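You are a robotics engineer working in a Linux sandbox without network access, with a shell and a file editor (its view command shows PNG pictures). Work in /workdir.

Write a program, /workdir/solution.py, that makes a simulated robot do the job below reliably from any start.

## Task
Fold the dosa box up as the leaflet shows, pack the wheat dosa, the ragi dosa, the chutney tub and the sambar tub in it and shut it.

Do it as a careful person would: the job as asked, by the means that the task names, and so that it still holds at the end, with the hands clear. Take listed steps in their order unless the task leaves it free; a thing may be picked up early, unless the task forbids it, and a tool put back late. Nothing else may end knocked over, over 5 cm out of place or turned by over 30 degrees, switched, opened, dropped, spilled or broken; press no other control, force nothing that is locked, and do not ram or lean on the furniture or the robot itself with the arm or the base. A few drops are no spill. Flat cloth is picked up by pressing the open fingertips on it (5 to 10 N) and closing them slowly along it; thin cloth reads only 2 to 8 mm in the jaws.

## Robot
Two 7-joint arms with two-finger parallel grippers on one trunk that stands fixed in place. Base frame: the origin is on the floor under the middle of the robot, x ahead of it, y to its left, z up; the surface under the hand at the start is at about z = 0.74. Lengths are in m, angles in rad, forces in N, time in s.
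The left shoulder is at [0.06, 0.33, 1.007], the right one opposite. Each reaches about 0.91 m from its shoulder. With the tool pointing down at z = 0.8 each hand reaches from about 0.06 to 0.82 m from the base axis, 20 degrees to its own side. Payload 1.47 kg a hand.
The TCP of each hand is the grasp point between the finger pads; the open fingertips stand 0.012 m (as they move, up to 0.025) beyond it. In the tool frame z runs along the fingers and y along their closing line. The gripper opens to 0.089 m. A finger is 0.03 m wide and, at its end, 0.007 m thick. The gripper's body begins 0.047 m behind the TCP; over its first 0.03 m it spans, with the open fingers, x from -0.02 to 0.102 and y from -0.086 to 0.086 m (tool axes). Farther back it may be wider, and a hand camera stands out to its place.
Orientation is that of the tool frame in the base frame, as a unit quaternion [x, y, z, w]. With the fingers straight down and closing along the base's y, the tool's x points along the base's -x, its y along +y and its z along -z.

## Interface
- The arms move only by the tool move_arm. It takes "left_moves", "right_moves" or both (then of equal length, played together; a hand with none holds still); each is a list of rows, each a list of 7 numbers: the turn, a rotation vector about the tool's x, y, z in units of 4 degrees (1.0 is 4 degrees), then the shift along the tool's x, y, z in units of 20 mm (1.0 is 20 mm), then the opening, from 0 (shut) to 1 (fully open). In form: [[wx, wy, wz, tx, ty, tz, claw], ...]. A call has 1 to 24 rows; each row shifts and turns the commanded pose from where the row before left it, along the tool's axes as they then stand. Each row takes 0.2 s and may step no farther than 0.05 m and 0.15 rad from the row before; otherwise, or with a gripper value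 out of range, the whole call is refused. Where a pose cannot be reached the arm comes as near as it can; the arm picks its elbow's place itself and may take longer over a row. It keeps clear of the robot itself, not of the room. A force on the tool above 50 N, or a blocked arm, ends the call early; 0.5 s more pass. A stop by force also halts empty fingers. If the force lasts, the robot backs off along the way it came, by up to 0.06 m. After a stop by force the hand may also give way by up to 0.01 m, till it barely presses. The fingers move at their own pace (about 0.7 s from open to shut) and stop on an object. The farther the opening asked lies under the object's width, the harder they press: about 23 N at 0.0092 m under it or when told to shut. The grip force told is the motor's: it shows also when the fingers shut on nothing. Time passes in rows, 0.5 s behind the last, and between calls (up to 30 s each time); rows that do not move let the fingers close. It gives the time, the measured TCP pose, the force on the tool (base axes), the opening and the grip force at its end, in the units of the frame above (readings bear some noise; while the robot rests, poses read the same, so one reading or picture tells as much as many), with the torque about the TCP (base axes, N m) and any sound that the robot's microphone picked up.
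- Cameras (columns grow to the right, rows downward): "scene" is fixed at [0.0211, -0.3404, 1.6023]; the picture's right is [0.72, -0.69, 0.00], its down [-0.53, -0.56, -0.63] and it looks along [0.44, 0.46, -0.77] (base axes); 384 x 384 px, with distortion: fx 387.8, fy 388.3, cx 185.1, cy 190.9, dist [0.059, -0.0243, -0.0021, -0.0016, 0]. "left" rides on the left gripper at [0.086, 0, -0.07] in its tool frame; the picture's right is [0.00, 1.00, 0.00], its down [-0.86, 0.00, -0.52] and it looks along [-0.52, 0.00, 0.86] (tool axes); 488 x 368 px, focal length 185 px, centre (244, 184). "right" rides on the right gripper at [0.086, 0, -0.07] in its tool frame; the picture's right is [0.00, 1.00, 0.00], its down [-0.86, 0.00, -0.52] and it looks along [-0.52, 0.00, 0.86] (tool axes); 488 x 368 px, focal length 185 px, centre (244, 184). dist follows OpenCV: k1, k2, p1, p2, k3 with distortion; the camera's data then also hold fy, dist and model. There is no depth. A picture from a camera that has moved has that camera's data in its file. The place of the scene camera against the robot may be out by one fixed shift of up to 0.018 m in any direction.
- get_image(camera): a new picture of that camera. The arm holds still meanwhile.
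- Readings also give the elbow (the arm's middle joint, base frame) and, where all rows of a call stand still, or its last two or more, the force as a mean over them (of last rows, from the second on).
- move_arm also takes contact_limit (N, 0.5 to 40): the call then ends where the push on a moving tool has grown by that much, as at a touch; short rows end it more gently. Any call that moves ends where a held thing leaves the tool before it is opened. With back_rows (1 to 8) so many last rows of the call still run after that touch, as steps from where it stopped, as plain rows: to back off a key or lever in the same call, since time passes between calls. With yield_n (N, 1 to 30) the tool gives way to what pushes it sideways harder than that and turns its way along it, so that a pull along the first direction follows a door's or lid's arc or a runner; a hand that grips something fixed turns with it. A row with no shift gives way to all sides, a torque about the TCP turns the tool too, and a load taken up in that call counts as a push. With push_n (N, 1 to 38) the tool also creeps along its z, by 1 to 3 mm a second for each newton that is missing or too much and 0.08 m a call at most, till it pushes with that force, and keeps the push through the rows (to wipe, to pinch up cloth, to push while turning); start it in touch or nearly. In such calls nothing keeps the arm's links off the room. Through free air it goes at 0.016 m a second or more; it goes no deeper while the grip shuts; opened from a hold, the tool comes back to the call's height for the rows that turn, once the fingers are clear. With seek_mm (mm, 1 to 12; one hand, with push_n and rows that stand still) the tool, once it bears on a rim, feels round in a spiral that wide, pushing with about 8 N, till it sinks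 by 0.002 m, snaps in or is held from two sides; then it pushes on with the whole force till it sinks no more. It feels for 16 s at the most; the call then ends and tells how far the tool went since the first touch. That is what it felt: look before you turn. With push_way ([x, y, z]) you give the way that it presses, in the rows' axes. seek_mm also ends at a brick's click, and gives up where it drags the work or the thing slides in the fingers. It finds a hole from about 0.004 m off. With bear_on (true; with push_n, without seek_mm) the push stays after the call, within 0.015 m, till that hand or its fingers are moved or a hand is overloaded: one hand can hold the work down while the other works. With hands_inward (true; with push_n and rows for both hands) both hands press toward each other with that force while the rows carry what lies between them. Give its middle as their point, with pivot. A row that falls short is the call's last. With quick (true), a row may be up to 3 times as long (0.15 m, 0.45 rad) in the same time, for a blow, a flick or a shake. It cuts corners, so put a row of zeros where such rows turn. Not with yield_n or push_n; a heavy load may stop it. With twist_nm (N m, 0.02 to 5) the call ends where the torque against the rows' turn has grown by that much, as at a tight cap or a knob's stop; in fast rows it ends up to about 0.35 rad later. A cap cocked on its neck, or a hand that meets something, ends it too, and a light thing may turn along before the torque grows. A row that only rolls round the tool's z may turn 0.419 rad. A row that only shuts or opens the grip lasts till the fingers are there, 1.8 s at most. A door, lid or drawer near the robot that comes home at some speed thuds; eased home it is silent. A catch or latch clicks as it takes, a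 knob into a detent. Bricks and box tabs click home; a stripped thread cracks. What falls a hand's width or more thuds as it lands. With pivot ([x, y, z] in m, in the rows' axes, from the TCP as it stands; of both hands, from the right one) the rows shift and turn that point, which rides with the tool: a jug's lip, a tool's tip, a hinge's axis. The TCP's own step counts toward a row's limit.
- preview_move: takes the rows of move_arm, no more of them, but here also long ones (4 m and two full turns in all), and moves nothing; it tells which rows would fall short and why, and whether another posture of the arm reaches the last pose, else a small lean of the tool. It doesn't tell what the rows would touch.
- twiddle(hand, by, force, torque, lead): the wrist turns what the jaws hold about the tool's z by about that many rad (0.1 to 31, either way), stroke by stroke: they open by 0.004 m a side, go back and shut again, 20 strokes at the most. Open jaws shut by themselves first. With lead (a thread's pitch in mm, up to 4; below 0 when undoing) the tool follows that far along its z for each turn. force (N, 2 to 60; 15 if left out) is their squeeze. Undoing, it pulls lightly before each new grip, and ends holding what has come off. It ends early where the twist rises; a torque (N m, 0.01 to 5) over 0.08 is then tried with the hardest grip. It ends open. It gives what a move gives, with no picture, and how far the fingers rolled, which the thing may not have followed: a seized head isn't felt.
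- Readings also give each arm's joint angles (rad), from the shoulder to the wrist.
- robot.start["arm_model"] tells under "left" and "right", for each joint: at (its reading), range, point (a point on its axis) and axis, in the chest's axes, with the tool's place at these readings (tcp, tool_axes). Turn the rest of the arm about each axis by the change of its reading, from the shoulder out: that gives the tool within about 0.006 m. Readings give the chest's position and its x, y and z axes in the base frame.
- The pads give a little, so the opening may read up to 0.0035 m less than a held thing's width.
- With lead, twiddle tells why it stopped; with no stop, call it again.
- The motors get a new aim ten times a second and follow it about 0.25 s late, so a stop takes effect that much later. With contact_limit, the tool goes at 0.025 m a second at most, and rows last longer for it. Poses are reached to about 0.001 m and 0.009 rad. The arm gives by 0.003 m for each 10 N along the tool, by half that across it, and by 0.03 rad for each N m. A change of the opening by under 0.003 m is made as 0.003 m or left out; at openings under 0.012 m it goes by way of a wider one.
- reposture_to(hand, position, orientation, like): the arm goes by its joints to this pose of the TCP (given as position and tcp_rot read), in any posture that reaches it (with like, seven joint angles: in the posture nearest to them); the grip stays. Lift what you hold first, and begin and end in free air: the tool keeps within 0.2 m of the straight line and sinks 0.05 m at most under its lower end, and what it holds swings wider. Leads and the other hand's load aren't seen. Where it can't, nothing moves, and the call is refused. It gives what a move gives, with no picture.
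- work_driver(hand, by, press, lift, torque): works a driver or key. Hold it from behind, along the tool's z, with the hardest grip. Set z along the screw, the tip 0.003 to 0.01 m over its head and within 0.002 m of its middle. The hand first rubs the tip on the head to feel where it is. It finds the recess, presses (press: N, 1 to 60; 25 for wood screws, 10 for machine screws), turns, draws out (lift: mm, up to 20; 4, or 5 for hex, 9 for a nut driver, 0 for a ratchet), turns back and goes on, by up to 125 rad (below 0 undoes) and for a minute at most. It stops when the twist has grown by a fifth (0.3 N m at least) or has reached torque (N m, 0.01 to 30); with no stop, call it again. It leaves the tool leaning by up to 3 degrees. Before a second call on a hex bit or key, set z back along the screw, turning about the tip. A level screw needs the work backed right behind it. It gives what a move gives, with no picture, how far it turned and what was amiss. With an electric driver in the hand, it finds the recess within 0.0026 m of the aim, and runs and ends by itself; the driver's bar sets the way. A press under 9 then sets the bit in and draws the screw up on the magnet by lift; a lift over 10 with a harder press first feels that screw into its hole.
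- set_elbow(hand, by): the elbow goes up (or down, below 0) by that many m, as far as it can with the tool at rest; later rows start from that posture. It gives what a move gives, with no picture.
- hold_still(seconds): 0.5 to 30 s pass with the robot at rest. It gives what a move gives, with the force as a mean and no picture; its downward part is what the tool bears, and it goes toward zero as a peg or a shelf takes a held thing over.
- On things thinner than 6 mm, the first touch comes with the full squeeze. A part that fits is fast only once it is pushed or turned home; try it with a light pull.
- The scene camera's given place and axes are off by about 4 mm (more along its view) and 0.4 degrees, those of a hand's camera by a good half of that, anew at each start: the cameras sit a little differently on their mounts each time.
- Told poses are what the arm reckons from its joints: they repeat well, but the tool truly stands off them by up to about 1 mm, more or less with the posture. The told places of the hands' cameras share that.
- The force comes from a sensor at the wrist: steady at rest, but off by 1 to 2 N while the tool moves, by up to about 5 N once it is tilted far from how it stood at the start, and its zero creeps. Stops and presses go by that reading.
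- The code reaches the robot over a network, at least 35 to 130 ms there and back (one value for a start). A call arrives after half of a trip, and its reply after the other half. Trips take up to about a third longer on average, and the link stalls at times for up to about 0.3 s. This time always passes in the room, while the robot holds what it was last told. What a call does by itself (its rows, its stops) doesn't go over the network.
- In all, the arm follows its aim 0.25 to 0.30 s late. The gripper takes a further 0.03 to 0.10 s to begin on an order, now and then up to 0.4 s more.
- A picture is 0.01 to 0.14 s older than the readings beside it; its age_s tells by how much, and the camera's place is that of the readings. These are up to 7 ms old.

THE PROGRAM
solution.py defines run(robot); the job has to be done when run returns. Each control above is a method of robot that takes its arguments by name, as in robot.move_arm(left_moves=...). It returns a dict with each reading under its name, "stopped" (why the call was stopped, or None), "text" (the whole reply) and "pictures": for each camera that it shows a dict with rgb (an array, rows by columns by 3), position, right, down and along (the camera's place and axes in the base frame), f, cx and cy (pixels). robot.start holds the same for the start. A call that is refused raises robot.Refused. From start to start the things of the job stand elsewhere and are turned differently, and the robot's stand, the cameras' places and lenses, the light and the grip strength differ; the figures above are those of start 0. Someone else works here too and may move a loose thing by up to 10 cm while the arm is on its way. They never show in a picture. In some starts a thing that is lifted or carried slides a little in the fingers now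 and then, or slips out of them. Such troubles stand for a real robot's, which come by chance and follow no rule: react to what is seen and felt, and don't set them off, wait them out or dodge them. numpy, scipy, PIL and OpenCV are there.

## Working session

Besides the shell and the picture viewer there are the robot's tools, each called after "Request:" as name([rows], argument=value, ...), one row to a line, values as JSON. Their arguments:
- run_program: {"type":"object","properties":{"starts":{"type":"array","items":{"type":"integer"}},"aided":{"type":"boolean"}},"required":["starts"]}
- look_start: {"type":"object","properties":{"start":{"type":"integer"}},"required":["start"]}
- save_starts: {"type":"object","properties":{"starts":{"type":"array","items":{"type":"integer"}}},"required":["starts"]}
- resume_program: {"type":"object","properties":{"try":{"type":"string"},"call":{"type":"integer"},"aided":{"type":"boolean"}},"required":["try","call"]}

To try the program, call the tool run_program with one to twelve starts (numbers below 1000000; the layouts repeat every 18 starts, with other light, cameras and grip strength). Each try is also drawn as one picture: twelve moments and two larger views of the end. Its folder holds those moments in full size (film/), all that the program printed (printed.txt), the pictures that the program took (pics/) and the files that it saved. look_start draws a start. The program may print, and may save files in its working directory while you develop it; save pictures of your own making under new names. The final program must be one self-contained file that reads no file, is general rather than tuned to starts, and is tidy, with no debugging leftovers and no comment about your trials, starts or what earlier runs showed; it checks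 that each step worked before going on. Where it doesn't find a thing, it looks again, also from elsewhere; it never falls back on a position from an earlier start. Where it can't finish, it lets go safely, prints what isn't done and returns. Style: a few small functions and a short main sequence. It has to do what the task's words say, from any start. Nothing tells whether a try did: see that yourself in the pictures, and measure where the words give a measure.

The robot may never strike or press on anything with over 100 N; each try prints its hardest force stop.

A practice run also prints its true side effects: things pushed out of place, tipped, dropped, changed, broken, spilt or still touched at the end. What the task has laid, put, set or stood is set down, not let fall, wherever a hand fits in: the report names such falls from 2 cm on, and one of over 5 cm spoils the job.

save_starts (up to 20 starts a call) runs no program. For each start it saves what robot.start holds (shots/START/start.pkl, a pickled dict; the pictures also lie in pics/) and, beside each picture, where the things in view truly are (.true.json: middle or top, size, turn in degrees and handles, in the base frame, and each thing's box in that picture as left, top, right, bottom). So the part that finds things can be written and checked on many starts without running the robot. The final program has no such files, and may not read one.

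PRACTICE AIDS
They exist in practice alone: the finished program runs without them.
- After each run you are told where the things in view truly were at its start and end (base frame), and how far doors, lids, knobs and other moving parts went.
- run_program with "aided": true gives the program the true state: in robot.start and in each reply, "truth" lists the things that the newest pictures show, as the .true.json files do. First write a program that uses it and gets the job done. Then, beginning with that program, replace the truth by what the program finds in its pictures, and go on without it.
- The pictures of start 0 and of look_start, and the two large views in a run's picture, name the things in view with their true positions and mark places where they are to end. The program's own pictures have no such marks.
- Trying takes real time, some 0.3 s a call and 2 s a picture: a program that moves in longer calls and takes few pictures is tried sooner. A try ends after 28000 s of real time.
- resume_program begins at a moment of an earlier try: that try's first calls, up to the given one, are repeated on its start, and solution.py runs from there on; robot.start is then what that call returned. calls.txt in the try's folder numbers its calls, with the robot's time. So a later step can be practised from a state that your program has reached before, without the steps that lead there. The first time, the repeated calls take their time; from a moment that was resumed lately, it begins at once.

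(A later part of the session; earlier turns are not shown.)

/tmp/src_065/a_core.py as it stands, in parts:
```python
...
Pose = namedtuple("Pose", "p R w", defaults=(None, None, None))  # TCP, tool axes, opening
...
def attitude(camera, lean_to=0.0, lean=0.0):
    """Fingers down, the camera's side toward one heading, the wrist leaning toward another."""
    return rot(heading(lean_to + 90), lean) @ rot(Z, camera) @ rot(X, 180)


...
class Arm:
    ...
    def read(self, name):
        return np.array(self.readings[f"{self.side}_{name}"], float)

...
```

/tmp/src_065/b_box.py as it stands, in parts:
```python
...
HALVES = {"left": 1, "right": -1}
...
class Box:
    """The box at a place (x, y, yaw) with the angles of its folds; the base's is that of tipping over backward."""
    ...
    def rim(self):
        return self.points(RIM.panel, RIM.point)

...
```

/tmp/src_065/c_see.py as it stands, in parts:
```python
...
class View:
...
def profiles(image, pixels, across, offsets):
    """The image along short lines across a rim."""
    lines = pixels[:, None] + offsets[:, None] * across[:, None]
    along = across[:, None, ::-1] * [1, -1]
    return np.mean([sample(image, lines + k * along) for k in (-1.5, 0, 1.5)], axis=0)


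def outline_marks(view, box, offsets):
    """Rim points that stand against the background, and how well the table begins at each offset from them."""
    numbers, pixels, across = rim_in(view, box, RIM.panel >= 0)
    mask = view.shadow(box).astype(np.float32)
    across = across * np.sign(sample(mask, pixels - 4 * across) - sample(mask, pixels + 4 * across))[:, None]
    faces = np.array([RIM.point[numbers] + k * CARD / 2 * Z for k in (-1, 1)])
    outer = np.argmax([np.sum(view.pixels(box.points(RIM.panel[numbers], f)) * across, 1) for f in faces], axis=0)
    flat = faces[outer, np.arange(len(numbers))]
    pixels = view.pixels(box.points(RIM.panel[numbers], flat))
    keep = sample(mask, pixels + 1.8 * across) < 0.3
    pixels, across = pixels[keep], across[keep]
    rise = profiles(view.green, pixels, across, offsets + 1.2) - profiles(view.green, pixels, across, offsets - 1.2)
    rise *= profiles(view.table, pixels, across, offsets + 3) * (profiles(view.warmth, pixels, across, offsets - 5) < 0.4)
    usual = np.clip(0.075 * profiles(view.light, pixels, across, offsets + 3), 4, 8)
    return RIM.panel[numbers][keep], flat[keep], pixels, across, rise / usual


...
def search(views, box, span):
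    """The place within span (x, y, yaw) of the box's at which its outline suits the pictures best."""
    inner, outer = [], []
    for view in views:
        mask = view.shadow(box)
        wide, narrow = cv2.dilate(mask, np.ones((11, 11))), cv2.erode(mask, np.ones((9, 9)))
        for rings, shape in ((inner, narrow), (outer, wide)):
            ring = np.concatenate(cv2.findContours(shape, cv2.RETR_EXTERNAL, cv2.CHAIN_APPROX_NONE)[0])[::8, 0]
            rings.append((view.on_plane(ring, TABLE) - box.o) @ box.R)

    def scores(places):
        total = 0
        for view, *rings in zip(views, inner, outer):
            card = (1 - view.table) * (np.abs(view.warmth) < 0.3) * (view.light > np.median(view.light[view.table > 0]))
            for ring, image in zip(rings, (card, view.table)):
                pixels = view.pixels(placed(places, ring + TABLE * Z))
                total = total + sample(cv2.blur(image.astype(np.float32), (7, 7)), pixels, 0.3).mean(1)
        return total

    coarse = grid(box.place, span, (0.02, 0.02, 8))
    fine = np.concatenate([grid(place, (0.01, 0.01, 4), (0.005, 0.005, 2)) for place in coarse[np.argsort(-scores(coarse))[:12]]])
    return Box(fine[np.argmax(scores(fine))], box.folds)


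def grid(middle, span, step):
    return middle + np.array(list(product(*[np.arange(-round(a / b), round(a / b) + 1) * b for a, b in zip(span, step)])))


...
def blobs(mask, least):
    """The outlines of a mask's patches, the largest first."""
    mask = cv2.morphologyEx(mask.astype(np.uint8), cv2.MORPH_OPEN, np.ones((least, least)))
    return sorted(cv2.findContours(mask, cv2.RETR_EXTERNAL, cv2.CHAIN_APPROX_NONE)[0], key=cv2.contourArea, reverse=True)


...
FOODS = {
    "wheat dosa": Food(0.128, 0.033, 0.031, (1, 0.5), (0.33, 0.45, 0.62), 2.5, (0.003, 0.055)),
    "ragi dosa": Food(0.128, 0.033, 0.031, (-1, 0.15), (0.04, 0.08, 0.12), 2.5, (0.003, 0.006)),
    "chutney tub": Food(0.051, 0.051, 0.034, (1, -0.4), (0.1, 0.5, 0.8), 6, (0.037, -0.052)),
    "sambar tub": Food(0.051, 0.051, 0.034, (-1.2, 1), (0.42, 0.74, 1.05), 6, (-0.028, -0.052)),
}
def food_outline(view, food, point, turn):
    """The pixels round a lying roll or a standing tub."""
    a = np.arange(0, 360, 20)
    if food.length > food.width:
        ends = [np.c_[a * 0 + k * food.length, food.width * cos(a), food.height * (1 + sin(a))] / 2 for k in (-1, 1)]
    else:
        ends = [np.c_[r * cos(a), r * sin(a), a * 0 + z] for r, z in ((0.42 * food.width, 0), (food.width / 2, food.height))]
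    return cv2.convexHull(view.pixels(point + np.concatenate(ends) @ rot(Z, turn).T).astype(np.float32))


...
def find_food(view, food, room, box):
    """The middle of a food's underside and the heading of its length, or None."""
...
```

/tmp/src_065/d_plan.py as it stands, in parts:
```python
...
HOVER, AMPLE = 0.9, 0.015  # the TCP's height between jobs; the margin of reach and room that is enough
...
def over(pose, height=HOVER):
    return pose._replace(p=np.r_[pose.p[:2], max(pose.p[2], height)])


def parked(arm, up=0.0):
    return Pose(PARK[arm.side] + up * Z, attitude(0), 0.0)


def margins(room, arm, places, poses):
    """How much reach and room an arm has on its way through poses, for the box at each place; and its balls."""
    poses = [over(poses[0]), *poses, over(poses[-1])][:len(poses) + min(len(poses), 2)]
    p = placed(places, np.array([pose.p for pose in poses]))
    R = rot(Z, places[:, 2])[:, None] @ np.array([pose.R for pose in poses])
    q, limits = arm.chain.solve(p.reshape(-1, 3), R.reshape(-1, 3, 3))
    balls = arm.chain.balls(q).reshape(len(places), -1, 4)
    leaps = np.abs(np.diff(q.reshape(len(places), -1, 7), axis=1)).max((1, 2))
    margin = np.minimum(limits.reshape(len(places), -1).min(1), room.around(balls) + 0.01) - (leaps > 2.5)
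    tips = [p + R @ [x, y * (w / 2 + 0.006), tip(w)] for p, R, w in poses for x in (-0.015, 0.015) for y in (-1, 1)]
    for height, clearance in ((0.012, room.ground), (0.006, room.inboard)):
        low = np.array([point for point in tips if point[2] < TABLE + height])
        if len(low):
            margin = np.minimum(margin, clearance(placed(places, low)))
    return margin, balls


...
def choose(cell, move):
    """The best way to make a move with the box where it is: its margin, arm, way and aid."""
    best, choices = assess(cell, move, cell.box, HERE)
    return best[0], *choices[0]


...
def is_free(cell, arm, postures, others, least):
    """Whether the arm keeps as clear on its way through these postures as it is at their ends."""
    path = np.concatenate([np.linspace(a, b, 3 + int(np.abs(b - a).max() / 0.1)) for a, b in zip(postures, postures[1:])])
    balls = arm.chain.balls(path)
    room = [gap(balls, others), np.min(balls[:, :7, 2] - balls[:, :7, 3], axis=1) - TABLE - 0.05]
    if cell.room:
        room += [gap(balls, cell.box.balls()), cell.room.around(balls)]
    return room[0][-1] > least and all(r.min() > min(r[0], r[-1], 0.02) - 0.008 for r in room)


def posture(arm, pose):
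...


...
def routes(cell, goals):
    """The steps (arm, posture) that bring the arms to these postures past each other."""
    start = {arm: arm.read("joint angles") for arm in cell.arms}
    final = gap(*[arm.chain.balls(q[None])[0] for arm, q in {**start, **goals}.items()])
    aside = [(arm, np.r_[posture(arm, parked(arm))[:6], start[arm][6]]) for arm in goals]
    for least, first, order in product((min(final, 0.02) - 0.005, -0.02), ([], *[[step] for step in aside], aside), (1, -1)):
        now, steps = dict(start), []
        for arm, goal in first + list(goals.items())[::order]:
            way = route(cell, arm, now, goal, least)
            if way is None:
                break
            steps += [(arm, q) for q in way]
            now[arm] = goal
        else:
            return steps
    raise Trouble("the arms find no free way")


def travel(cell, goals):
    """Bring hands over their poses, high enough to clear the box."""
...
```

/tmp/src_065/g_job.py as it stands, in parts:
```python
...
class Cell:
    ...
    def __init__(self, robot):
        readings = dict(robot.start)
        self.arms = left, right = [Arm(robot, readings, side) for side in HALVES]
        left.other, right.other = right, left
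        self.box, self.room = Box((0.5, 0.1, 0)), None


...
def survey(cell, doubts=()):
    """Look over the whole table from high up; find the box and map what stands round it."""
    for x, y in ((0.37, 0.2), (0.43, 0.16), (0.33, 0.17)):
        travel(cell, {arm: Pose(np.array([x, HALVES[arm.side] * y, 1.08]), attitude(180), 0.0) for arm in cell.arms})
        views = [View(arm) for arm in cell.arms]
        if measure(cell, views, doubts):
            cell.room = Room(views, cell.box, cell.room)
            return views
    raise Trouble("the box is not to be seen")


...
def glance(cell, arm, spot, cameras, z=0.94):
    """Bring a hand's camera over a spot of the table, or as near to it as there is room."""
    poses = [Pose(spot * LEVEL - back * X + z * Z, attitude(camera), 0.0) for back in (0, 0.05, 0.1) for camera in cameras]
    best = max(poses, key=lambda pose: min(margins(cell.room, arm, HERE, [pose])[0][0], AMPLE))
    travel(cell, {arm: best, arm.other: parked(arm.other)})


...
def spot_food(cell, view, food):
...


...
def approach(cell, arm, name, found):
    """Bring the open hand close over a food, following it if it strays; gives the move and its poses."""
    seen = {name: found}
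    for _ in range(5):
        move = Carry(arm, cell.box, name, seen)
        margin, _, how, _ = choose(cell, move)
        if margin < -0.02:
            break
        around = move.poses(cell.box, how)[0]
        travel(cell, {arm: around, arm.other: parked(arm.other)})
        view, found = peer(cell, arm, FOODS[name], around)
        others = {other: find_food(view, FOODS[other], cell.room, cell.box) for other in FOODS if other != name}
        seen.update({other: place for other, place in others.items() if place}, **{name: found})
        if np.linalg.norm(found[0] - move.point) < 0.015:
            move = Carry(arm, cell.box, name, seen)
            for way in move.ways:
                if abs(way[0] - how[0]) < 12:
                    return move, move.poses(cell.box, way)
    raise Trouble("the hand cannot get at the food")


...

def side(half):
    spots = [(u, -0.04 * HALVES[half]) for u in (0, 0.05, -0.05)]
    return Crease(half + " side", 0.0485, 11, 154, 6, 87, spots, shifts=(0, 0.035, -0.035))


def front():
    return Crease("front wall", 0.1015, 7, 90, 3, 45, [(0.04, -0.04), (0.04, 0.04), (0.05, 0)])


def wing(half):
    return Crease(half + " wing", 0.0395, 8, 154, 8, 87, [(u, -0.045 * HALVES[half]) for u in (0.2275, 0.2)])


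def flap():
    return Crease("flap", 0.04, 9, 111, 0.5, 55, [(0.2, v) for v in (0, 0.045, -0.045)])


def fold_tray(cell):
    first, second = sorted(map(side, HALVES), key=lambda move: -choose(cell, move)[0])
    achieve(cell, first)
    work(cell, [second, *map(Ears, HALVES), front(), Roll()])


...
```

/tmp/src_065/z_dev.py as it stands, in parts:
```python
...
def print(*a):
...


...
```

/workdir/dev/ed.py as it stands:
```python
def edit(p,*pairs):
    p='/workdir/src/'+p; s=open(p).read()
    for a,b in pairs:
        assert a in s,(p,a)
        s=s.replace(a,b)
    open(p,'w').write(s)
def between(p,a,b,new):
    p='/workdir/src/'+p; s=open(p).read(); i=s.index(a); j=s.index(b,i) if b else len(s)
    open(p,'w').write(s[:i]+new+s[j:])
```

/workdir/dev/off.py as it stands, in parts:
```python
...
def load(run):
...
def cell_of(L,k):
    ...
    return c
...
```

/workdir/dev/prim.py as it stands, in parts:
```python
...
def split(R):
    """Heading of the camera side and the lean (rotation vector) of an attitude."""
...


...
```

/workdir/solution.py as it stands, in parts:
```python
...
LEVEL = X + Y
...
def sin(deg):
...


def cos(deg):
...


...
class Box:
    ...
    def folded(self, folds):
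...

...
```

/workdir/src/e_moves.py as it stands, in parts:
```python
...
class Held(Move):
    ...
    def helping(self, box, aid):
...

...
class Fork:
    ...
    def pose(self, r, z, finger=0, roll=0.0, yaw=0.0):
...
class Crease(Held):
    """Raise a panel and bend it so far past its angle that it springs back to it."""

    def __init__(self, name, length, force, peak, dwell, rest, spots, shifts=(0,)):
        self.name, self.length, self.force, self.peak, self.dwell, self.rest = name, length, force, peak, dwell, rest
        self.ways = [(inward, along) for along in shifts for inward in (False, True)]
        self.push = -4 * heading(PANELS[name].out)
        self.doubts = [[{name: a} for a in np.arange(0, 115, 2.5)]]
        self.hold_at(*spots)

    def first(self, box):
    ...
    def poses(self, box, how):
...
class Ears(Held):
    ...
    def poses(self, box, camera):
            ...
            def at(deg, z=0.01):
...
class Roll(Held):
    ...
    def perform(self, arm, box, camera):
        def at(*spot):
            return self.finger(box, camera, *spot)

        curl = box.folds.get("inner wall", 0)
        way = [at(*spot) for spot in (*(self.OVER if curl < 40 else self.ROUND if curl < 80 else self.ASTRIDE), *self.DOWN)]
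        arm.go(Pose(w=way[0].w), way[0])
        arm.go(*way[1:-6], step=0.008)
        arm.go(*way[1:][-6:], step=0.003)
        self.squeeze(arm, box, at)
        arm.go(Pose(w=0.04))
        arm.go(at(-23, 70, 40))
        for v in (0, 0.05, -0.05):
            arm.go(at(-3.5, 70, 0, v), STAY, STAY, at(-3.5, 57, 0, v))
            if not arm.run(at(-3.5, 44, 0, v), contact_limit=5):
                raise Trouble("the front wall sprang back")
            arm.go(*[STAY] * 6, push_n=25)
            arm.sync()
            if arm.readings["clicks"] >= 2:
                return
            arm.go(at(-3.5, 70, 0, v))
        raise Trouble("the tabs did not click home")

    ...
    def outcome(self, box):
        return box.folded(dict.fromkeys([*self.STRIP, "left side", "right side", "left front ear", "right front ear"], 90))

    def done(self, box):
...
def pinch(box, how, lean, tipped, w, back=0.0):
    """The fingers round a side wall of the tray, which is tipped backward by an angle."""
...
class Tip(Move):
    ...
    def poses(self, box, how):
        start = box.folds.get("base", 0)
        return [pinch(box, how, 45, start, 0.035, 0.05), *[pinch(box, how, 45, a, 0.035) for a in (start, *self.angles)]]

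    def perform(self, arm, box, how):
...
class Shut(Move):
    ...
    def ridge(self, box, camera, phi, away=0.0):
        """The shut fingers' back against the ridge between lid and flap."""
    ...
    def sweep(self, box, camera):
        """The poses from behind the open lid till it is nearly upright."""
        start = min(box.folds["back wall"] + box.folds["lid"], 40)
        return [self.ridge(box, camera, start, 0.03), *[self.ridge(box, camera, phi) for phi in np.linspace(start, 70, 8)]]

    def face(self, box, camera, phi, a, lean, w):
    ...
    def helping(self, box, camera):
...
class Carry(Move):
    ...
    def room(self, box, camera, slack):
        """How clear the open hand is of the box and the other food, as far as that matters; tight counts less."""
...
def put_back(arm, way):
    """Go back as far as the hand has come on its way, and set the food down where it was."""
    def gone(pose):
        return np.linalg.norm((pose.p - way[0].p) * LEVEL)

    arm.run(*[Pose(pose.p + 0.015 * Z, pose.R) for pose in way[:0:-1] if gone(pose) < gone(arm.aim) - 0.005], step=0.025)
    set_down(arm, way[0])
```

```bash
cd /workdir && cat dev/off.py && cat dev/plan_test.py && cat dev/lay.py | head -40; ls runs | tail -60 | tr '\n' ' '
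```

```text
"""offline helpers: run the program's vision on saved pictures"""
import json,pickle,glob,sys,time
for _f in sorted(glob.glob('/workdir/src/[a-m]_*.py')): exec(open(_f).read())
np.set_printoptions(suppress=True,linewidth=160)
class FakeRobot:
    class Refused(Exception): pass
    def __init__(self,start): self.start=start
    def get_image(self,camera): return {'pictures':self.start['pictures'],'text':''}
def arms_of(st):
    rb=FakeRobot(st); rd=dict(st); L,R=Arm(rb,rd,'left'),Arm(rb,rd,'right'); L.other,R.other=R,L
    return L,R
def shot(k):
    st=pickle.load(open(f'/workdir/shots/{k}/start.pkl','rb'))
    T={t['name']:t for cc in ('scene','left','right') for t in json.load(open(f'/workdir/shots/{k}/pics/000_{cc}.true.json'))['things']}
    return st,T
def draw(view,box,rgb,k=2,marks=True):
    im=cv2.resize(np.ascontiguousarray(rgb[...,::-1]),None,fx=k,fy=k,interpolation=cv2.INTER_CUBIC)
    pt=lambda p:tuple(np.round((p+.5)*k-.5).astype(int).tolist())
    P=box.rim(); s=view.shows(P)
    for p in view.pixels(P)[s]: cv2.circle(im,pt(p),1,(255,0,0),-1)
    if marks:
        for p in matches(view,box,3)[2]: cv2.circle(im,pt(p),1,(0,0,255),-1)
    return im
def sheet(ims,cols,out='/tmp/m.png'):
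    ims=list(ims)+[ims[0]*0]*(-len(ims)%cols)
    cv2.imwrite(out,np.vstack([np.hstack(ims[i:i+cols]) for i in range(0,len(ims),cols)]))
def load(run):
    d=glob.glob(f'/workdir/runs/{run}')[0] if '_' in run else glob.glob(f'/workdir/runs/{run}_*')[0]
    return pickle.load(open(d+'/log.pkl','rb'))
def cell_of(L,k):
    st=L['states'][k]; c=Cell(FakeRobot({**L['start'],**st['start']}))
    c.box=Box(*st['box'])
    if st['room']: c.room=Room.__new__(Room); vars(c.room).update(st['room']); vars(c.room).setdefault('things',np.minimum(c.room.board,c.room.tall))
    for a,(m,w) in zip(c.arms,st['arms']): a.mount=m
    return c
def view_of(L,i,mounts=None):
    p=L['pics'][i]; pic={**p['picture'],'rgb':cv2.imdecode(p['picture']['rgb'],1)}
    st={**L['start'],**p['readings'],'pictures':{p['side']:pic}}
    arms=dict(zip(HALVES,arms_of(st))); a=arms[p['side']]
    if mounts: a.mount=mounts[p['side']]
    if 'white' not in L: L['white']={}
    if p['side'] not in L['white']:
        L['white'][p['side']]=None
        L['white'][p['side']]=view_of(L,[q['side'] for q in L['pics']].index(p['side'])).arm.white
    a.white=L['white'][p['side']]
    v=View(a); v.rgb=pic['rgb']; v.truth=p['truth']
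    return v
def entry(L,k):
    e=L['log'][k]; return e,[view_of(L,i,e['mounts']) for i in e['pics']]
def plan_map(cell,boxes,size=2):
    r=cell.room; im=np.full(r.board.shape+(3,),255,np.uint8); im[r.board<0]=(80,140,200); im[r.tall<0]=(90,90,90)
    im[Room.CELLS[...,0]<r.front]=(200,200,200)
    im=cv2.resize(im,None,fx=size,fy=size,interpolation=cv2.INTER_NEAREST)
    for b,col in zip(boxes,[(0,0,0),(0,0,255),(0,160,0),(255,0,0),(255,0,255)]):
        for p in b.rim():
            i,j=((p-Room.CELLS[0,0])/Room.CELL*size)[:2]; cv2.circle(im,(int(j),int(i)),0,col,-1)
    return np.ascontiguousarray(im[::-1,::-1][20*size:200*size,50*size:-50*size])
exec(open('/workdir/dev/off.py').read())
from multiprocessing import Pool
def one(run):
    L=load(run); c=cell_of(L,min(k for k in L['states'] if k>0)); boxes=[c.box]; out=[run+' %s front %.2f\n  '%(c.box.place.round(2),c.room.front)]
    def room(moves):
        for _ in range(4):
            t=time.time(); g=place_for(c,moves)
            if apart(g,c.box.place)>.006:
                S=[Slide(c.box,c.box.place+s*(g-c.box.place)) for s in (1,.7,.4)]; s=max(S,key=lambda s:min(choose(c,s)[0],0))
                out.append('[%.2f %.2f %.0f; %.0f %ds]'%(*s.goal,choose(c,s)[0]*1000,time.time()-t)); c.box=s.outcome(c.box); boxes.append(c.box)
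            if apart(g,c.box.place)<.012: return
    def do(m,later=()):
        if c.box.can_slide() and choose(c,m)[0]<.002: room([m,*later])
        mg,arm,how,aid=choose(c,m); out.append('%s %.0f%s'%(getattr(m,'name',type(m).__name__),mg*1000,arm and arm.side[0])); c.box=m.outcome(c.box)
    def wk(ms):
        room(ms)
        for k,m in enumerate(ms): do(m,ms[k+1:])
    try:
        first, second = sorted(map(side, HALVES), key=lambda move: -choose(c, move)[0]); do(first)
        wk([second,*map(Ears,HALVES),front(),Roll()]); wk([Tip(91,40),*map(wing,HALVES),flap(),Tip(0)])
        arm=min(c.arms, key=lambda arm: np.linalg.norm(arm.chain.shoulder - c.room.board_middle))
        room([Lay(arm),Shut()])
        seen={}
        for n in FOODS:
            T=[p['truth'][n] for p in L['pics'] if n in p['truth']][0]; seen[n]=(np.r_[T['centre'][:2],.75],T['yaw'])
        for n in FOODS:
            m=Carry(arm,c.box,n,seen); mg,_,how,_=choose(c,m); del seen[n]
            out.append('%s %.0f(%d:%s)'%(n[:3],1000*mg,len(m.ways),how and '%.0f,%s'%(how[0],how[2])))
        do(Shut())
    except Trouble as e: out.append('TROUBLE %s'%e)
    print(' '.join(out),flush=True)
    return plan_map(c,boxes)
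sheet(Pool(2).map(one,sys.argv[1:],1),3)
import json,glob,pickle,numpy as np
for k in range(18):
    T={}
    for c in ('scene','left','right'):
        for t in json.load(open(f'shots/{k}/pics/000_{c}.true.json'))['things']: T[t['name']]=t
    b=T.get('dosa box'); p=T.get('parts board')
    st=pickle.load(open(f'shots/{k}/start.pkl','rb'))
    f=lambda n:(np.round(T[n]['centre'][:2],3).tolist(),T[n]['yaw']) if n in T else None
    print(k,'box',b['centre'][:2],b['yaw']+90,'z',b['foot_top_z'],'board',f('parts board'),'wheat',f('wheat dosa'),'L',st['left_position'],'R',st['right_position'])
print(st.keys()); print(st['pictures'].keys(), st['pictures']['scene'].keys())
056_start12 056_start13 056_start15 056_start16 056_start17 056_start4 056_start5 056_start6 056_start7 056_start9 057_start4 058_start4 059_start180 059_start181 059_start182 059_start183 059_start184 059_start187 059_start188 059_start191 059_start192 059_start194 059_start199 059_start210 060_start188 061_start181 061_start221 061_start222 061_start225 061_start226 061_start229 061_start231 061_start232 061_start233 061_start234 061_start235 061_start253 062_start235 063_start235 064_start235 065_start217 065_start235 065_start236 065_start237 065_start238 065_start239 065_start240 065_start241 065_start242 065_start243 065_start253 065_start271 066_start180 066_start182 066_start199 066_start225 066_start232 066_start237 066_start239 066_start243 
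```

```bash
cd /workdir && OMP_NUM_THREADS=1 python dev/lay.py | cut -c1-130; cat > dev/first.py <<'E'
exec(open('/workdir/dev/off.py').read())
from multiprocessing import Pool
import os
best={}
for d in sorted(glob.glob('/workdir/runs/0[56][0-9]_*')):
    if os.path.exists(d+'/log.pkl') and int(d.split('/')[-1][:3]) in (56,59,61,65): best[int(d.split('start')[-1])%18]=d.split('/')[-1]
def one(k):
    L=load(best[k]); c=cell_of(L,1)
    m=[choose(c,side(h))[0]*1000 for h in HALVES]
    return k,best[k],c.box.place.round(2),np.round(m),round(c.room.front,2)
for r in Pool(2).map(one,sorted(best),1): print(*r)
E
OMP_NUM_THREADS=1 python dev/first.py
```

```text
0 box [0.447, 0.21] -15.0 z [0.74, 0.743] board ([0.438, -0.141], -164.0) wheat ([0.412, -0.051], -161.0) L [0.5933, 0.2374, 0.989
1 box [0.571, 0.182] 98.0 z [0.74, 0.743] board None wheat ([0.756, -0.179], 103.0) L [0.4285, 0.1755, 1.0144] R [0.4147, -0.2054,
2 box [0.449, 0.196] -33.0 z [0.74, 0.743] board ([0.495, -0.164], 67.0) wheat ([0.581, -0.2], 70.0) L [0.4306, 0.1699, 1.0676] R 
3 box [0.475, 0.211] -1.0 z [0.74, 0.743] board ([0.381, -0.12], -18.0) wheat ([0.352, -0.209], -15.0) L [0.4381, 0.1504, 1.0135] 
4 box [0.547, 0.225] -13.0 z [0.74, 0.743] board ([0.53, -0.165], 154.0) wheat ([0.571, -0.08], 157.0) L [0.4285, 0.1745, 1.0505] 
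5 box [0.544, 0.163] 6.0 z [0.74, 0.743] board ([0.438, -0.147], -174.0) wheat ([0.429, -0.054], -171.0) L [0.4334, 0.1623, 1.061]
6 box [0.507, 0.193] -28.0 z [0.74, 0.743] board None wheat ([0.641, -0.094], 145.0) L [0.5466, 0.2132, 0.9869] R [0.4197, -0.1949
7 box [0.484, 0.212] -32.0 z [0.74, 0.743] board None wheat ([0.472, -0.066], -165.0) L [0.4875, 0.2179, 0.9866] R [0.4328, -0.163
8 box [0.388, 0.205] -7.0 z [0.74, 0.743] board None wheat ([0.36, -0.097], -105.0) L [0.4185, 0.198, 1.0173] R [0.418, -0.1992, 1
9 box [0.432, 0.204] -2.0 z [0.74, 0.743] board ([0.466, -0.137], 14.0) wheat ([0.488, -0.228], 17.0) L [0.4931, 0.2053, 0.9844] R
10 box [0.432, 0.107] -12.0 z [0.74, 0.743] board ([0.493, -0.289], 9.0) wheat ([0.508, -0.382], 12.0) L [0.3889, 0.0479, 1.0835] 
11 box [0.494, 0.176] 2.0 z [0.74, 0.743] board ([0.455, -0.13], -16.0) wheat ([0.429, -0.22], -13.0) L [0.4361, 0.1545, 1.0449] R
12 box [0.474, 0.199] -3.0 z [0.74, 0.743] board ([0.461, -0.143], -158.0) wheat ([0.427, -0.056], -155.0) L [0.4571, 0.1961, 1.03
13 box [0.459, 0.157] -12.0 z [0.74, 0.743] board ([0.513, -0.159], -9.0) wheat ([0.498, -0.252], -6.0) L [0.4403, 0.1423, 1.0493]
14 box [0.436, 0.01] 5.0 z [0.74, 0.743] board ([0.443, -0.303], 48.0) wheat ([0.512, -0.367], 51.0) L [0.4627, 0.0004, 0.975] R [
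15 box [0.492, 0.16] -10.0 z [0.74, 0.743] board ([0.441, -0.178], 90.0) wheat ([0.535, -0.178], 93.0) L [0.4527, 0.0977, 0.9989] 
16 box [0.444, 0.145] -16.0 z [0.74, 0.743] board ([0.438, -0.239], -117.0) wheat ([0.355, -0.196], -114.0) L [0.3907, 0.0273, 1.0
17 box [0.52, 0.2] -28.0 z [0.74, 0.743] board ([0.452, -0.146], -37.0) wheat ([0.395, -0.221], -34.0) L [0.4296, 0.1719, 1.0171] 
dict_keys(['stopped', 'text', 'time', 'left_position', 'left_tcp_rot', 'left_ft_force', 'left_ft_torque', 'left_grip_width', 'left
dict_keys(['scene', 'right', 'left']) dict_keys(['position', 'right', 'down', 'along', 'f', 'cx', 'cy', 'fy', 'dist', 'model', 'ag
0 061_start234 [  0.45   0.21 -15.17] [30. 29.] 0.22
1 065_start271 [ 0.57  0.18 98.16] [-30.  10.] 0.42
2 065_start236 [  0.45   0.2  -32.81] [30. 22.] 0.27
3 065_start237 [ 0.47  0.21 -0.75] [30. 30.] 0.22
4 065_start238 [  0.55   0.22 -13.27] [30. 30.] 0.27
5 065_start239 [0.54 0.16 5.69] [30. 24.] 0.28
6 065_start240 [  0.51   0.19 -28.05] [30. 24.] 0.27
7 065_start241 [  0.49   0.21 -31.62] [30. 28.] 0.32
8 065_start242 [ 0.39  0.2  -7.24] [27. 17.] 0.22
9 065_start243 [ 0.43  0.2  -2.05] [30. 29.] 0.28
10 061_start226 [  0.43   0.11 -11.41] [30. 30.] 0.27
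11 059_start191 [0.49 0.17 1.61] [30. -8.] 0.27
12 059_start210 [ 0.47  0.2  -2.67] [30. 15.] 0.28
13 061_start229 [  0.46   0.16 -12.42] [30. 22.] 0.28
14 059_start194 [0.44 0.01 4.54] [30.  0.] 0.22
15 061_start231 [ 0.49  0.16 -9.64] [30. 30.] 0.22
16 061_start232 [  0.44   0.14 -15.88] [30. 30.] 0.28
17 061_start233 [  0.52   0.2  -27.82] [30. 12.] 0.27
```

```bash
cd /workdir && grep -h -B6 -A6 "no free way" runs/061_start225/log.txt | cut -c1-150; grep -h -B4 "no free way" runs/059_start194/log.txt | cut -c1-150; cat dev/trav.py; awk 'length>120 {print FILENAME": "FNR": "length}' src/[a-m]_*.py
```

```text
  #207 t436 track[27] (0.415 0.384 -60.9)  TIP 39 fw 90/89 wt 90/89 iw 90/90 bw 39/40 ls 90/90 lfe 90/90 lbe 84/86 rs 90/89 rfe 90/90 rbe 84/85
      #208 l [ 40.8 102.  196.1] [ 0.3 -1.2  0.2] w 34.7 g 0.0 o [-0. -1. -1.]
      #209 l [  1.3  70.  227.2] [ 0.5 -0.1 -0.2] w 34.7 g 0.0 o [ 0. -1. -1.]
      #210 r [ 573.3 -335.3  289.4] [-0.1 -0.8 -1.4] w 0.0 g 22.8 o [ 0. -0. -0.]
      #211 l [-38.6  37.2 257.9] [ 0.4 -0.1 -0.5] w 34.7 g 0.0 o [-0. -1. -1.]
      #212 r [ 573.6 -336.   349.5] [ 0.2 -1.  -1.2] w 0.0 g 22.4 o [ 0. -0. -0.]
Trying again: the arms find no free way
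      #215 l [ 139.5 -128.8  340.3] [ 0.4  0.  -0.2] w 0.0 g 22.5 o [ 0. -1. -1.]
  #217 t457 survey[28] (0.416 0.383 -61.2)  TIP 39 fw 90/89 wt 90/89 iw 90/90 bw 39/40 ls 90 lfe 90/90 lbe 85 lw 0 rs 90/89 rfe 90/90 rbe 83/85
      #220 l [227.7 160.1 198.1] [ 0.6 -0.4  0. ] w 50.0 g 0.1 o [ 0. -1. -1.]
  #221 t475 track[29] (0.416 0.384 -61.2) err [-0.  -0.8  0.2] TIP 40/40 fw 90 wt 90/89 iw 90 bw 40/40 ls 90/90 lfe 90 lbe 85/86 lw 0/0 rs 90/89 rfe 9
 > Crease left wing: left (False, 0) aid ((0.2275, -0.045), 315)  (#221)
      #222 r [231.6 -49.6  33.5] [ 0.1 -0.6 -1.4] w 0.0 g 22.9 o [ 0. -0.  0.]
      #214 l [-297.3  234.4  289.1] [-0.1  0.  -0.6] w 0.0 g 16.9 o [-0.  1. -0.]
      #215 r [  74.5 -141.1  218.2] [-0.3  0.3 -0.3] w 34.8 g 0.0 o [-0. -0. -0.]
      #216 l [-297.6  234.1  349.6] [-0.2 -0.2 -0.6] w 0.0 g 16.9 o [-0.  1. -0.]
      #217 r [ 109.5 -182.3  244.3] [0.2 0.6 0. ] w 34.8 g 0.0 o [-0. -0. -0.]
Trying again: the arms find no free way


HAND = np.array([(0, 0, 0, 0.035), (0, 0.035, -0.06, 0.04), (0, -0.035, -0.06, 0.04), (0, 0, -0.115, 0.06),
                 (0.08, 0, -0.08, 0.04), (0.045, 0, -0.13, 0.035)])
PARK = {"left": np.array([0.36, 0.40, 0.95]), "right": np.array([0.42, -0.25, 0.95])}


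def balls(chain, q):
    """Spheres (x, y, z, radius) that cover an arm and its hand."""
    points, R = chain.forward(q)
    links = [np.linspace(np.r_[points[a], r], np.r_[points[b], r], n) for a, b, r, n in
             ((0, 3, 0.065, 4), (3, 4, 0.055, 6), (4, 6, 0.055, 3))]
    wrist = np.r_[points[6] - 0.07 * R[:, 2], 0.05]
    return np.vstack([np.c_[HAND[:, :3] @ R.T + points[-1], HAND[:, 3]], wrist, *links])


def gap(a, b):
    return (np.linalg.norm(a[:, None, :3] - b[:, :3], axis=2) - a[:, 3:] - b[:, 3]).min()


def way_gap(chain, qs, things):
    """The least room along joint-linear moves; the ends themselves count as free."""
    ends = min(gap(balls(chain, qs[0]), things), gap(balls(chain, qs[-1]), things), 0.03)
    return min(gap(balls(chain, q), things) for a, b in zip(qs, qs[1:])
               for q in np.linspace(a, b, 3 + int(np.abs(b - a).max() / 0.12))) - ends


def route(A, s, q0, q1, things):
    """Postures that lead from q0 to q1 past these spheres, or None."""
    C = A.chain[s]
    ways = [[q1]]
    for up in (0, 0.1):
        park = C.posture(PARK[s] + up * Z, attitude(0))
        a, b = np.r_[park[:6], q0[6]], np.r_[park[:6], q1[6]]
        ways += [[a, q1], [b, q1], [a, b, q1]]
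    return next((w for w in ways if way_gap(C, [q0] + w, things) > -0.008), None)


def reach(A, z=0.86, **goals):
    """Bring hands to their poses over the top."""
    A.move(**{s: [(np.r_[A.cmd[s][0][:2], max(A.cmd[s][0][2], z)], None, g[2])] for s, g in goals.items()}, step=0.045)
    over = {s: (np.r_[p[:2], max(p[2], z)], R) for s, (p, R, _) in goals.items()}
    goal = {s: A.chain[s].posture(*over[s]) for s in goals}
    orders = [list(goal.items()), list(goal.items())[::-1]]
    for s in goals:
        park = A.chain[s].posture(PARK[s], attitude(0))
        park[6] = A.last[s + "_joint angles"][6]
        orders.append([(s, park)] + sorted(goal.items(), key=lambda x: x[0] == s))
    for order in orders:
        now, steps = {s: np.array(A.last[s + "_joint angles"]) for s in SIDES}, []
        for s, q in order:
            things = np.vstack([balls(A.chain[OTHER[s]], now[OTHER[s]]), A.things])
            way = route(A, s, now[s], q, things)
            if way is None or (q is not order[-1][1] and gap(balls(A.chain[s], q), things) < 0):
                break
            steps += [(s, x) for x in way]
            now[s] = q
        else:
            break
    else:
        raise RuntimeError("no free way")
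    for s, q in steps:
        points, R = A.chain[s].forward(q)
        A.call("reposture_to", hand=s, position=points[-1].tolist(), orientation=Rot.from_matrix(R).as_quat().tolist(), like=q.tolist())
    print('   reach', ''.join(s[0] for s, _ in steps), 't=%.0f' % A.last['time'])
    A.sync(*goals)
    why = A.move(**{s: [g] for s, g in goals.items()}, step=0.03)
    assert not why, why


def setup(robot):
    A = Arms(robot)
    A.chain = {s: Chain(robot.start, s) for s in SIDES}
    A.back = {}
    A.things = np.array([(x, y, z, 0.05) for x, y in ((0.66, 0.5), (0.66, 0.58), (0.66, 0.66)) for z in (0.8, 0.88, 0.96)])
    return A


def parked(s, w=0.0):
    return PARK[s], attitude(0), w


def bear(A, s, force=33, against=np.zeros(3)):
    """Press the card onto the table and keep pressing, with this sideways force on it."""
    p, R, _ = A.cmd[s]
    flat = np.array([1, 1, 0])
    way = unit(-Z + 0.6 * unit((SHOULDER[s] - p) * flat) - 0.3 * R[:, 2] * flat)
    A.go(s, *[()] * 6, push_n=-force * way[2], bear_on=True, push_way=list(R.T @ way))
    print('   bear', s, A.force(s))
    for _ in range(3):
        miss = (A.force(s) + against) * flat
        if np.linalg.norm(miss) < 2.5:
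            break
        A.go(s, (A.cmd[s][0] + miss * 0.0005,), (), (), push_n=force, bear_on=True, push_way=list(R.T @ -Z))
        print('   bear', s, A.force(s))


def crease(A, s, h, box, hold, hinge, out, L, inward, force, peak, wait, k=1):
    F = Fork(box, hinge, out, inward, 0.05)
    if hold:
        reach(A, **{h: hold, s: F.pose(L + 0.009, 0.005, k, 0, 3.6 * k)})
        bear(A, h, 33, 4 * F.e)
    else:
        reach(A, **{s: F.pose(L + 0.009, 0.005, k, 0, 3.6 * k)})
    walk(A, s, F, L, force, k, rise=0.005)
    way = [F.arc(L - 0.009, a) for a in np.linspace(65, peak, 2 + int((peak - 65) / 22))]
    A.go(s, *way, step=0.008)
    if wait:
        A.call('hold_still', seconds=wait)
    A.go(s, *way[::-1], F.pose(0.04, 0.05), F.pose(0.04, 0.08), step=0.02)
    A.sync(s)
    A.truth(s)


def slide(A, s, box, goal, g, u=0.0):
    """Pinch the side wall g and slide the box to the goal."""
    P = lambda b, z, w: (b.at(u, g * 0.1015, z) + tip(0) * Z, b.att(g * 90 - 90), w)
    reach(A, **{s: P(box, 0.02, 0.035), OTHER[s]: parked(OTHER[s])})
    A.go(s, (None, None, 0.0015))
    A.go(s, P(goal, 0.02, 0.0015), (), step=0.015)
    A.go(s, (None, None, 0.03))
    A.go(s, P(goal, 0.09, 0.03))


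def raise_lid(A, box, s='right'):
    h, g = OTHER[s], SIGN[s]
    def P(t1, w, dv=0.0):
        u, z = lid_point(t1, 0, 0.055, 0.025)
        R = box.att(180, 180, 40 * t1 / 90)
        return box.at(u, g * (0.0965 + dv), z) - R[:, 2] * (tip(0) - 0.012), R, w
    reach(A, **{s: P(0, 0.06, 0.012), h: hold_pose(box, 0, -g * 0.025, -g * 90, -g * 90, 15, 0)})
    bear(A, h, 25)
    A.go(s, P(0, 0.03, 0.004), P(0, 0.0015), step=0.004); A.rep(s, 'pinch')
    A.go(s, *[P(t, 0.0015) for t in (15, 30, 45, 60, 75, 90)], step=0.008); frep(A, s, box, 'up'); A.truth(h)
    A.call('hold_still', seconds=5)
    A.go(s, *[P(t, 0.0015) for t in (75, 62, 55)], (), step=0.008); frep(A, s, box, 'back'); A.truth(h)
    A.go(s, P(55, 0.06, 0.015))
    A.go(s, (A.cmd[s][0] - A.cmd[s][1][:, 2] * 0.07,))
    unbear(A, h)
    A.truth(s)


def bear(A, s, force=33, against=np.zeros(3)):
    """Press the card onto the table and keep pressing, with this sideways force on it."""
    p, R, _ = A.cmd[s]
    flat = np.array([1, 1, 0])
    lean = 0.42 * unit((SHOULDER[s] - p) * flat) - 0.2 * R[:, 2] * flat
    way = unit(-Z + lean)
    A.go(s, *[()] * 8, push_n=-force * way[2], bear_on=True, push_way=list(R.T @ way))
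    print('   bear', s, A.force(s), np.round((A.pose(s)[0] - p) * 1000, 1))
    back = -(-Z + lean) * force * 0.00034
    for _ in range(3):
        miss = (A.force(s) + against) * flat
        if np.linalg.norm(miss) < 2.5:
            break
        A.go(s, (A.cmd[s][0] + miss * 0.0004,), (), (), push_n=force, bear_on=True, push_way=list(R.T @ -Z))
        back -= miss * 0.0004
        print('   bear', s, A.force(s), np.round((A.pose(s)[0] - p) * 1000, 1))
    A.back[s] = back


def unbear(A, s, dz=0.06):
    A.sync(s)
    p = A.cmd[s][0]
    A.go(s, (p + A.back[s] * 0.5,), (p + A.back[s],), (p + A.back[s] + 0.004 * Z,), (p + A.back[s] + dz * Z,), step=0.02)
    print('   unbear', s, np.round(A.back[s] * 1000, 1), np.round((A.pose(s)[0] - p) * 1000, 1))
    A.sync(s)

def walk(A, s, F, L, force, k, rise=0.010, top=48):
    """Raise a flat panel by its edge."""
    roll, yaw = k * np.degrees(rise / (F.w + 0.005)), k * np.degrees(0.0035 / (F.w + 0.005))
    push = dict(push_n=force, push_way=[F.side, 0, 0])
    rep = lambda tag: frep(A, s, F.box, tag)
    A.go(s, F.pose(L + 0.009, -0.004, k, 0, yaw), step=0.001, contact_limit=3)
    F.o = F.o + Z * (A.pose(s)[0] - F.pose(L + 0.009, 0, k, 0, yaw)[0])[2]
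    A.sync(s)
    A.go(s, F.pose(L + 0.009, 0.0002, k, 0, yaw), F.pose(L + 0.002, 0.0002, k, 0, yaw))
    for _ in range(5):
        A.go(s, *[()] * 3, **push); rep('edge')
        if A.force(s) @ F.e > 0.75 * force:
            break
    felt = (A.pose(s)[0] - F.pose(L, 0, k, 0, yaw)[0]) @ F.e
    r = lambda z: 0.002 + np.sqrt(L * L - z * z)
    A.go(s, *[F.pose(r(rise * t), 0.0002 + 1.06 * rise * t, k, roll * t, yaw) for t in (0.05, 0.15, 0.3, 0.5, 0.75, 1)], **push); rep('rolled')
    A.go(s, *[F.pose(r(rise), 0.0002 + 1.06 * rise, k, roll, yaw * t) for t in (0.5, 0)],
         *[F.pose(r(rise), 0.0008, -k, roll, -yaw * t) for t in (0.3, 0.6, 1)], **push); rep('passed')
    n = 8 + int(L / 0.018)
    zs = rise + (L * np.sin(np.radians(top)) - rise) * np.linspace(0, 1, n)[1:] ** (1 + 1.6 * L)
    A.go(s, *[F.pose(r(z), z - rise + 0.0008, -k, roll * max(0, 1 - (i + 1) / 3), -yaw * np.clip(2 - (i + 1) / 3, 0, 1)) for i, z in enumerate(zs)], **push); rep('ridden')
    A.sync(s)
    F.o = F.o + felt * F.e



def tipped(box, deg, w, out=0.0):
    R = box.att(0, 180, 45)
    p = box.at(0.02, -0.1015, 0.018) - R[:, 2] * (tip(0) + out)
    H, T = box.at(0.0865, 0, 0.0015), rot(box.R[:, 1], deg)
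    return H + T @ (p - H), T @ R, w


def pack(A, box, T, name, u, v, soft):
    s = 'right'
    it = T[name]
    cam = box.yaw + 180 + ((it['yaw'] - box.yaw + 90) % 180 - 90 if soft else 0)
    p = np.r_[it['centre'][:2], 0.7503 + 0.004 + tip(0.033 if soft else 0.05)]
    w0 = 0.052 if soft else 0.07
    reach(A, 0.85, **{s: (p, attitude(cam), w0), 'left': parked('left')} if name == 'wheat dosa' else {s: (p, attitude(cam), w0)})
    for w in np.arange(0.0365 if soft else 0.0535, 0.02, -0.0031):
        A.go(s, (None, None, w), ())
        if A.last['right_gripper_force'] > (2.5 if soft else 6):
            break
    A.go(s, (p + 0.06 * Z,), (), (), step=0.02, carrying=True); print(name, 'ask %.1f' % (w * 1000), 'lifted', A.last['right_grip_width'], A.last['right_gripper_force'], A.force(s))
    q = box.at(u, v, 0.003 + p[2] - 0.7503)
    A.go(s, (np.r_[q[:2], p[2] + 0.06], box.att(180)), (q + 0.01 * Z,), step=0.025, carrying=True)
    A.go(s, (q,), (), step=0.004, carrying=True); print('set', A.force(s))
    A.go(s, (None, None, w + 0.012))
    A.go(s, (q + 0.08 * Z,))


src/c_see.py: 106: 122
src/c_see.py: 192: 130
src/c_see.py: 197: 122
src/c_see.py: 228: 121
src/c_see.py: 297: 125
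src/d_plan.py: 127: 122
src/d_plan.py: 156: 125
src/e_moves.py: 239: 124
src/e_moves.py: 273: 123
src/e_moves.py: 351: 121
src/e_moves.py: 403: 123
src/e_moves.py: 592: 121
src/g_job.py: 72: 123
```

```bash
cd /workdir && cat > dev/route_test.py <<'E'
exec(open('/workdir/dev/off.py').read())
import re
for run in ('061_start225','059_start194'):
    L=load(run); txt=open(f'/workdir/runs/{run}/log.txt').read()
    k=int(re.findall(r'track\[(\d+)\]',txt[:txt.index('no free way')])[-1])
    e=L['log'][k]; c=cell_of(L,2); c.box=Box(*e['post'])
    c.arms[0].readings.update(L['pics'][e['pics'][-1]]['readings'])
    for a in c.arms: a.aim=a.pose()
    m=wing('left'); mg,arm,how,aid=choose(c,m)
    height=max(HOVER,c.box.rim()[:,2].max()+.05)
    for a in c.arms: a.readings[a.side+'_joint angles']=posture(a,over(a.aim,height)).tolist() if a.aim.p[2]<height else a.read('joint angles')
    goals={arm:posture(arm,over(m.poses(c.box,how)[0],height)),arm.other:posture(arm.other,over(m.helping(c.box,aid)[0],height))}
    t=time.time()
    try: print(run,[(a.side,q.round(2)) for a,q in routes(c,goals)],time.time()-t)
    except Trouble as x: print(run,x,time.time()-t)
E
OMP_NUM_THREADS=1 python dev/route_test.py
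python - <<'E'
import sys; sys.path.insert(0,'dev')
from ed import *
edit('d_plan.py',
("""    for up in (0, 0.1):
        rest = posture(arm, parked(arm, up))
""","""    for pose in (parked(arm), parked(arm, 0.1), lookout(arm)):
        rest = posture(arm, pose)
"""),
("""def margins(room""","""def lookout(arm, x=0.37, y=0.2):
    return Pose(np.array([x, HALVES[arm.side] * y, 1.08]), attitude(180), 0.0)


def margins(room"""))
edit('g_job.py',
("""    for x, y in ((0.37, 0.2), (0.43, 0.16), (0.33, 0.17)):
        travel(cell, {arm: Pose(np.array([x, HALVES[arm.side] * y, 1.08]), attitude(180), 0.0) for arm in cell.arms})
""","""    for spot in ((), (0.43, 0.16), (0.33, 0.17)):
        travel(cell, {arm: lookout(arm, *spot) for arm in cell.arms})
"""))
E
OMP_NUM_THREADS=1 python dev/route_test.py
```

```text
061_start225 the arms find no free way 2.471473455429077
059_start194 the arms find no free way 1.9477379322052002
061_start225 [('left', array([ 0.4 , -0.48,  0.  ,  2.17,  0.  ,  1.45, -1.3 ])), ('left', array([0.11, 0.5 , 0.  , 1.45, 0.  , 1.19, 0.62])), ('right', array([0.82, 0.45, 0.  , 1.6 , 0.16, 0.86, 2.58]))] 0.19411754608154297
059_start194 [('left', array([ 0.4 , -0.48,  0.  ,  2.17,  0.  ,  1.45, -0.51])), ('left', array([0.35, 0.78, 0.  , 1.  , 0.  , 1.36, 1.26])), ('right', array([0.39, 0.31, 0.  , 1.77, 0.3 , 1.01, 1.68]))] 0.15388011932373047
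```

```bash
cd /workdir && python - <<'E'
import sys; sys.path.insert(0,'dev')
from ed import *
edit('c_see.py',
("""    rise *= profiles(view.table, pixels, across, offsets + 3) * (profiles(view.warmth, pixels, across, offsets - 5) < 0.4)
""","""    rise *= profiles(view.table, pixels, across, offsets + 3)
    rise *= profiles(view.warmth, pixels, across, offsets - 5) < 0.4
"""),
("""    fine = np.concatenate([grid(place, (0.01, 0.01, 4), (0.005, 0.005, 2)) for place in coarse[np.argsort(-scores(coarse))[:12]]])
""","""    likely = coarse[np.argsort(-scores(coarse))[:12]]
    fine = np.concatenate([grid(place, (0.01, 0.01, 4), (0.005, 0.005, 2)) for place in likely])
"""),
("""    return middle + np.array(list(product(*[np.arange(-round(a / b), round(a / b) + 1) * b for a, b in zip(span, step)])))
""","""    ticks = [np.arange(-round(a / b), round(a / b) + 1) * b for a, b in zip(span, step)]
    return middle + np.array(list(product(*ticks)))
"""),
("""    return sorted(cv2.findContours(mask, cv2.RETR_EXTERNAL, cv2.CHAIN_APPROX_NONE)[0], key=cv2.contourArea, reverse=True)
""","""    outlines = cv2.findContours(mask, cv2.RETR_EXTERNAL, cv2.CHAIN_APPROX_NONE)[0]
    return sorted(outlines, key=cv2.contourArea, reverse=True)
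"""),
("""        ends = [np.c_[r * cos(a), r * sin(a), a * 0 + z] for r, z in ((0.42 * food.width, 0), (food.width / 2, food.height))]
""","""        rings = (0.42 * food.width, 0), (food.width / 2, food.height)
        ends = [np.c_[r * cos(a), r * sin(a), a * 0 + z] for r, z in rings]
"""))
edit('d_plan.py',
("""    path = np.concatenate([np.linspace(a, b, 3 + int(np.abs(b - a).max() / 0.1)) for a, b in zip(postures, postures[1:])])
    balls = arm.chain.balls(path)
""","""    legs = [np.linspace(a, b, 3 + int(np.abs(b - a).max() / 0.1)) for a, b in zip(postures, postures[1:])]
    balls = arm.chain.balls(np.concatenate(legs))
"""),
("""    for least, first, order in product((min(final, 0.02) - 0.005, -0.02), ([], *[[step] for step in aside], aside), (1, -1)):
""","""    openings = [], *[[step] for step in aside], aside
    for least, first, order in product((min(final, 0.02) - 0.005, -0.02), openings, (1, -1)):
"""))
edit('e_moves.py',
("""        way = [at(*spot) for spot in (*(self.OVER if curl < 40 else self.ROUND if curl < 80 else self.ASTRIDE), *self.DOWN)]
""","""        lead = self.OVER if curl < 40 else self.ROUND if curl < 80 else self.ASTRIDE
        way = [at(*spot) for spot in lead + self.DOWN]
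"""),
("""        return box.folded(dict.fromkeys([*self.STRIP, "left side", "right side", "left front ear", "right front ear"], 90))
""","""        locked = [*self.STRIP, "left side", "right side", "left front ear", "right front ear"]
        return box.folded(dict.fromkeys(locked, 90))
"""),
("""        return [pinch(box, how, 45, start, 0.035, 0.05), *[pinch(box, how, 45, a, 0.035) for a in (start, *self.angles)]]
""","""        near = pinch(box, how, 45, start, 0.035, 0.05)
        return [near, *[pinch(box, how, 45, a, 0.035) for a in (start, *self.angles)]]
"""),
("""        return [self.ridge(box, camera, start, 0.03), *[self.ridge(box, camera, phi) for phi in np.linspace(start, 70, 8)]]
""","""        behind = self.ridge(box, camera, start, 0.03)
        return [behind, *[self.ridge(box, camera, phi) for phi in np.linspace(start, 70, 8)]]
"""),
("""    arm.run(*[Pose(pose.p + 0.015 * Z, pose.R) for pose in way[:0:-1] if gone(pose) < gone(arm.aim) - 0.005], step=0.025)
""","""    passed = [pose for pose in way[:0:-1] if gone(pose) < gone(arm.aim) - 0.005]
    arm.run(*[Pose(pose.p + 0.015 * Z, pose.R) for pose in passed], step=0.025)
"""),
("""    \"\"\"Raise a panel and bend it so far past its angle that it springs back to it.\"\"\"
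""","""    \"\"\"Raise a panel by pressing on its edge, and hold it bent to a peak from which it springs back to rest.\"\"\"
"""))
edit('g_job.py',
("""    poses = [Pose(spot * LEVEL - back * X + z * Z, attitude(camera), 0.0) for back in (0, 0.05, 0.1) for camera in cameras]
""","""    poses = [Pose(spot * LEVEL - back * X + z * Z, attitude(camera), 0.0)
             for back in (0, 0.05, 0.1) for camera in cameras]
"""),
("""        self.box, self.room = Box((0.5, 0.1, 0)), None
""","""        self.box, self.room = Box((0.5, 0.1, 0)), None  # the search for the blank spreads from mid-table
"""),
("""{other: find_food(view, FOODS[other], cell.room, cell.box) for other in FOODS if other != name}""",
 """{other: spot_food(cell, view, FOODS[other]) for other in FOODS if other != name}"""))
between('g_job.py','def side(half):','def fold_tray','''def side(half):
    spots = [(u, -0.04 * HALVES[half]) for u in (0, 0.05, -0.05)]
    return Crease(half + " side", length=0.0485, force=11, peak=154, dwell=6, rest=87, spots=spots,
                  shifts=(0, 0.035, -0.035))


def front():
    spots = [(0.04, -0.04), (0.04, 0.04), (0.05, 0)]
    return Crease("front wall", length=0.1015, force=7, peak=90, dwell=3, rest=45, spots=spots)


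def wing(half):
    spots = [(u, -0.045 * HALVES[half]) for u in (0.2275, 0.2)]
    return Crease(half + " wing", length=0.0395, force=8, peak=154, dwell=8, rest=87, spots=spots)


def flap():
    spots = [(0.2, v) for v in (0, 0.045, -0.045)]
    return Crease("flap", length=0.04, force=9, peak=111, dwell=0.5, rest=55, spots=spots)


''')
E
awk 'length>120 {print FILENAME": "FNR": "length}' src/[a-m]_*.py; ./build.py final && python -m pyflakes solution.py 2>&1 | head; wc -l solution.py; grep -n "open(\|pickle\|truth" solution.py; ./build.py && echo dev built
```

```text
python3.13: No module named pyflakes
1795 solution.py
dev built
```

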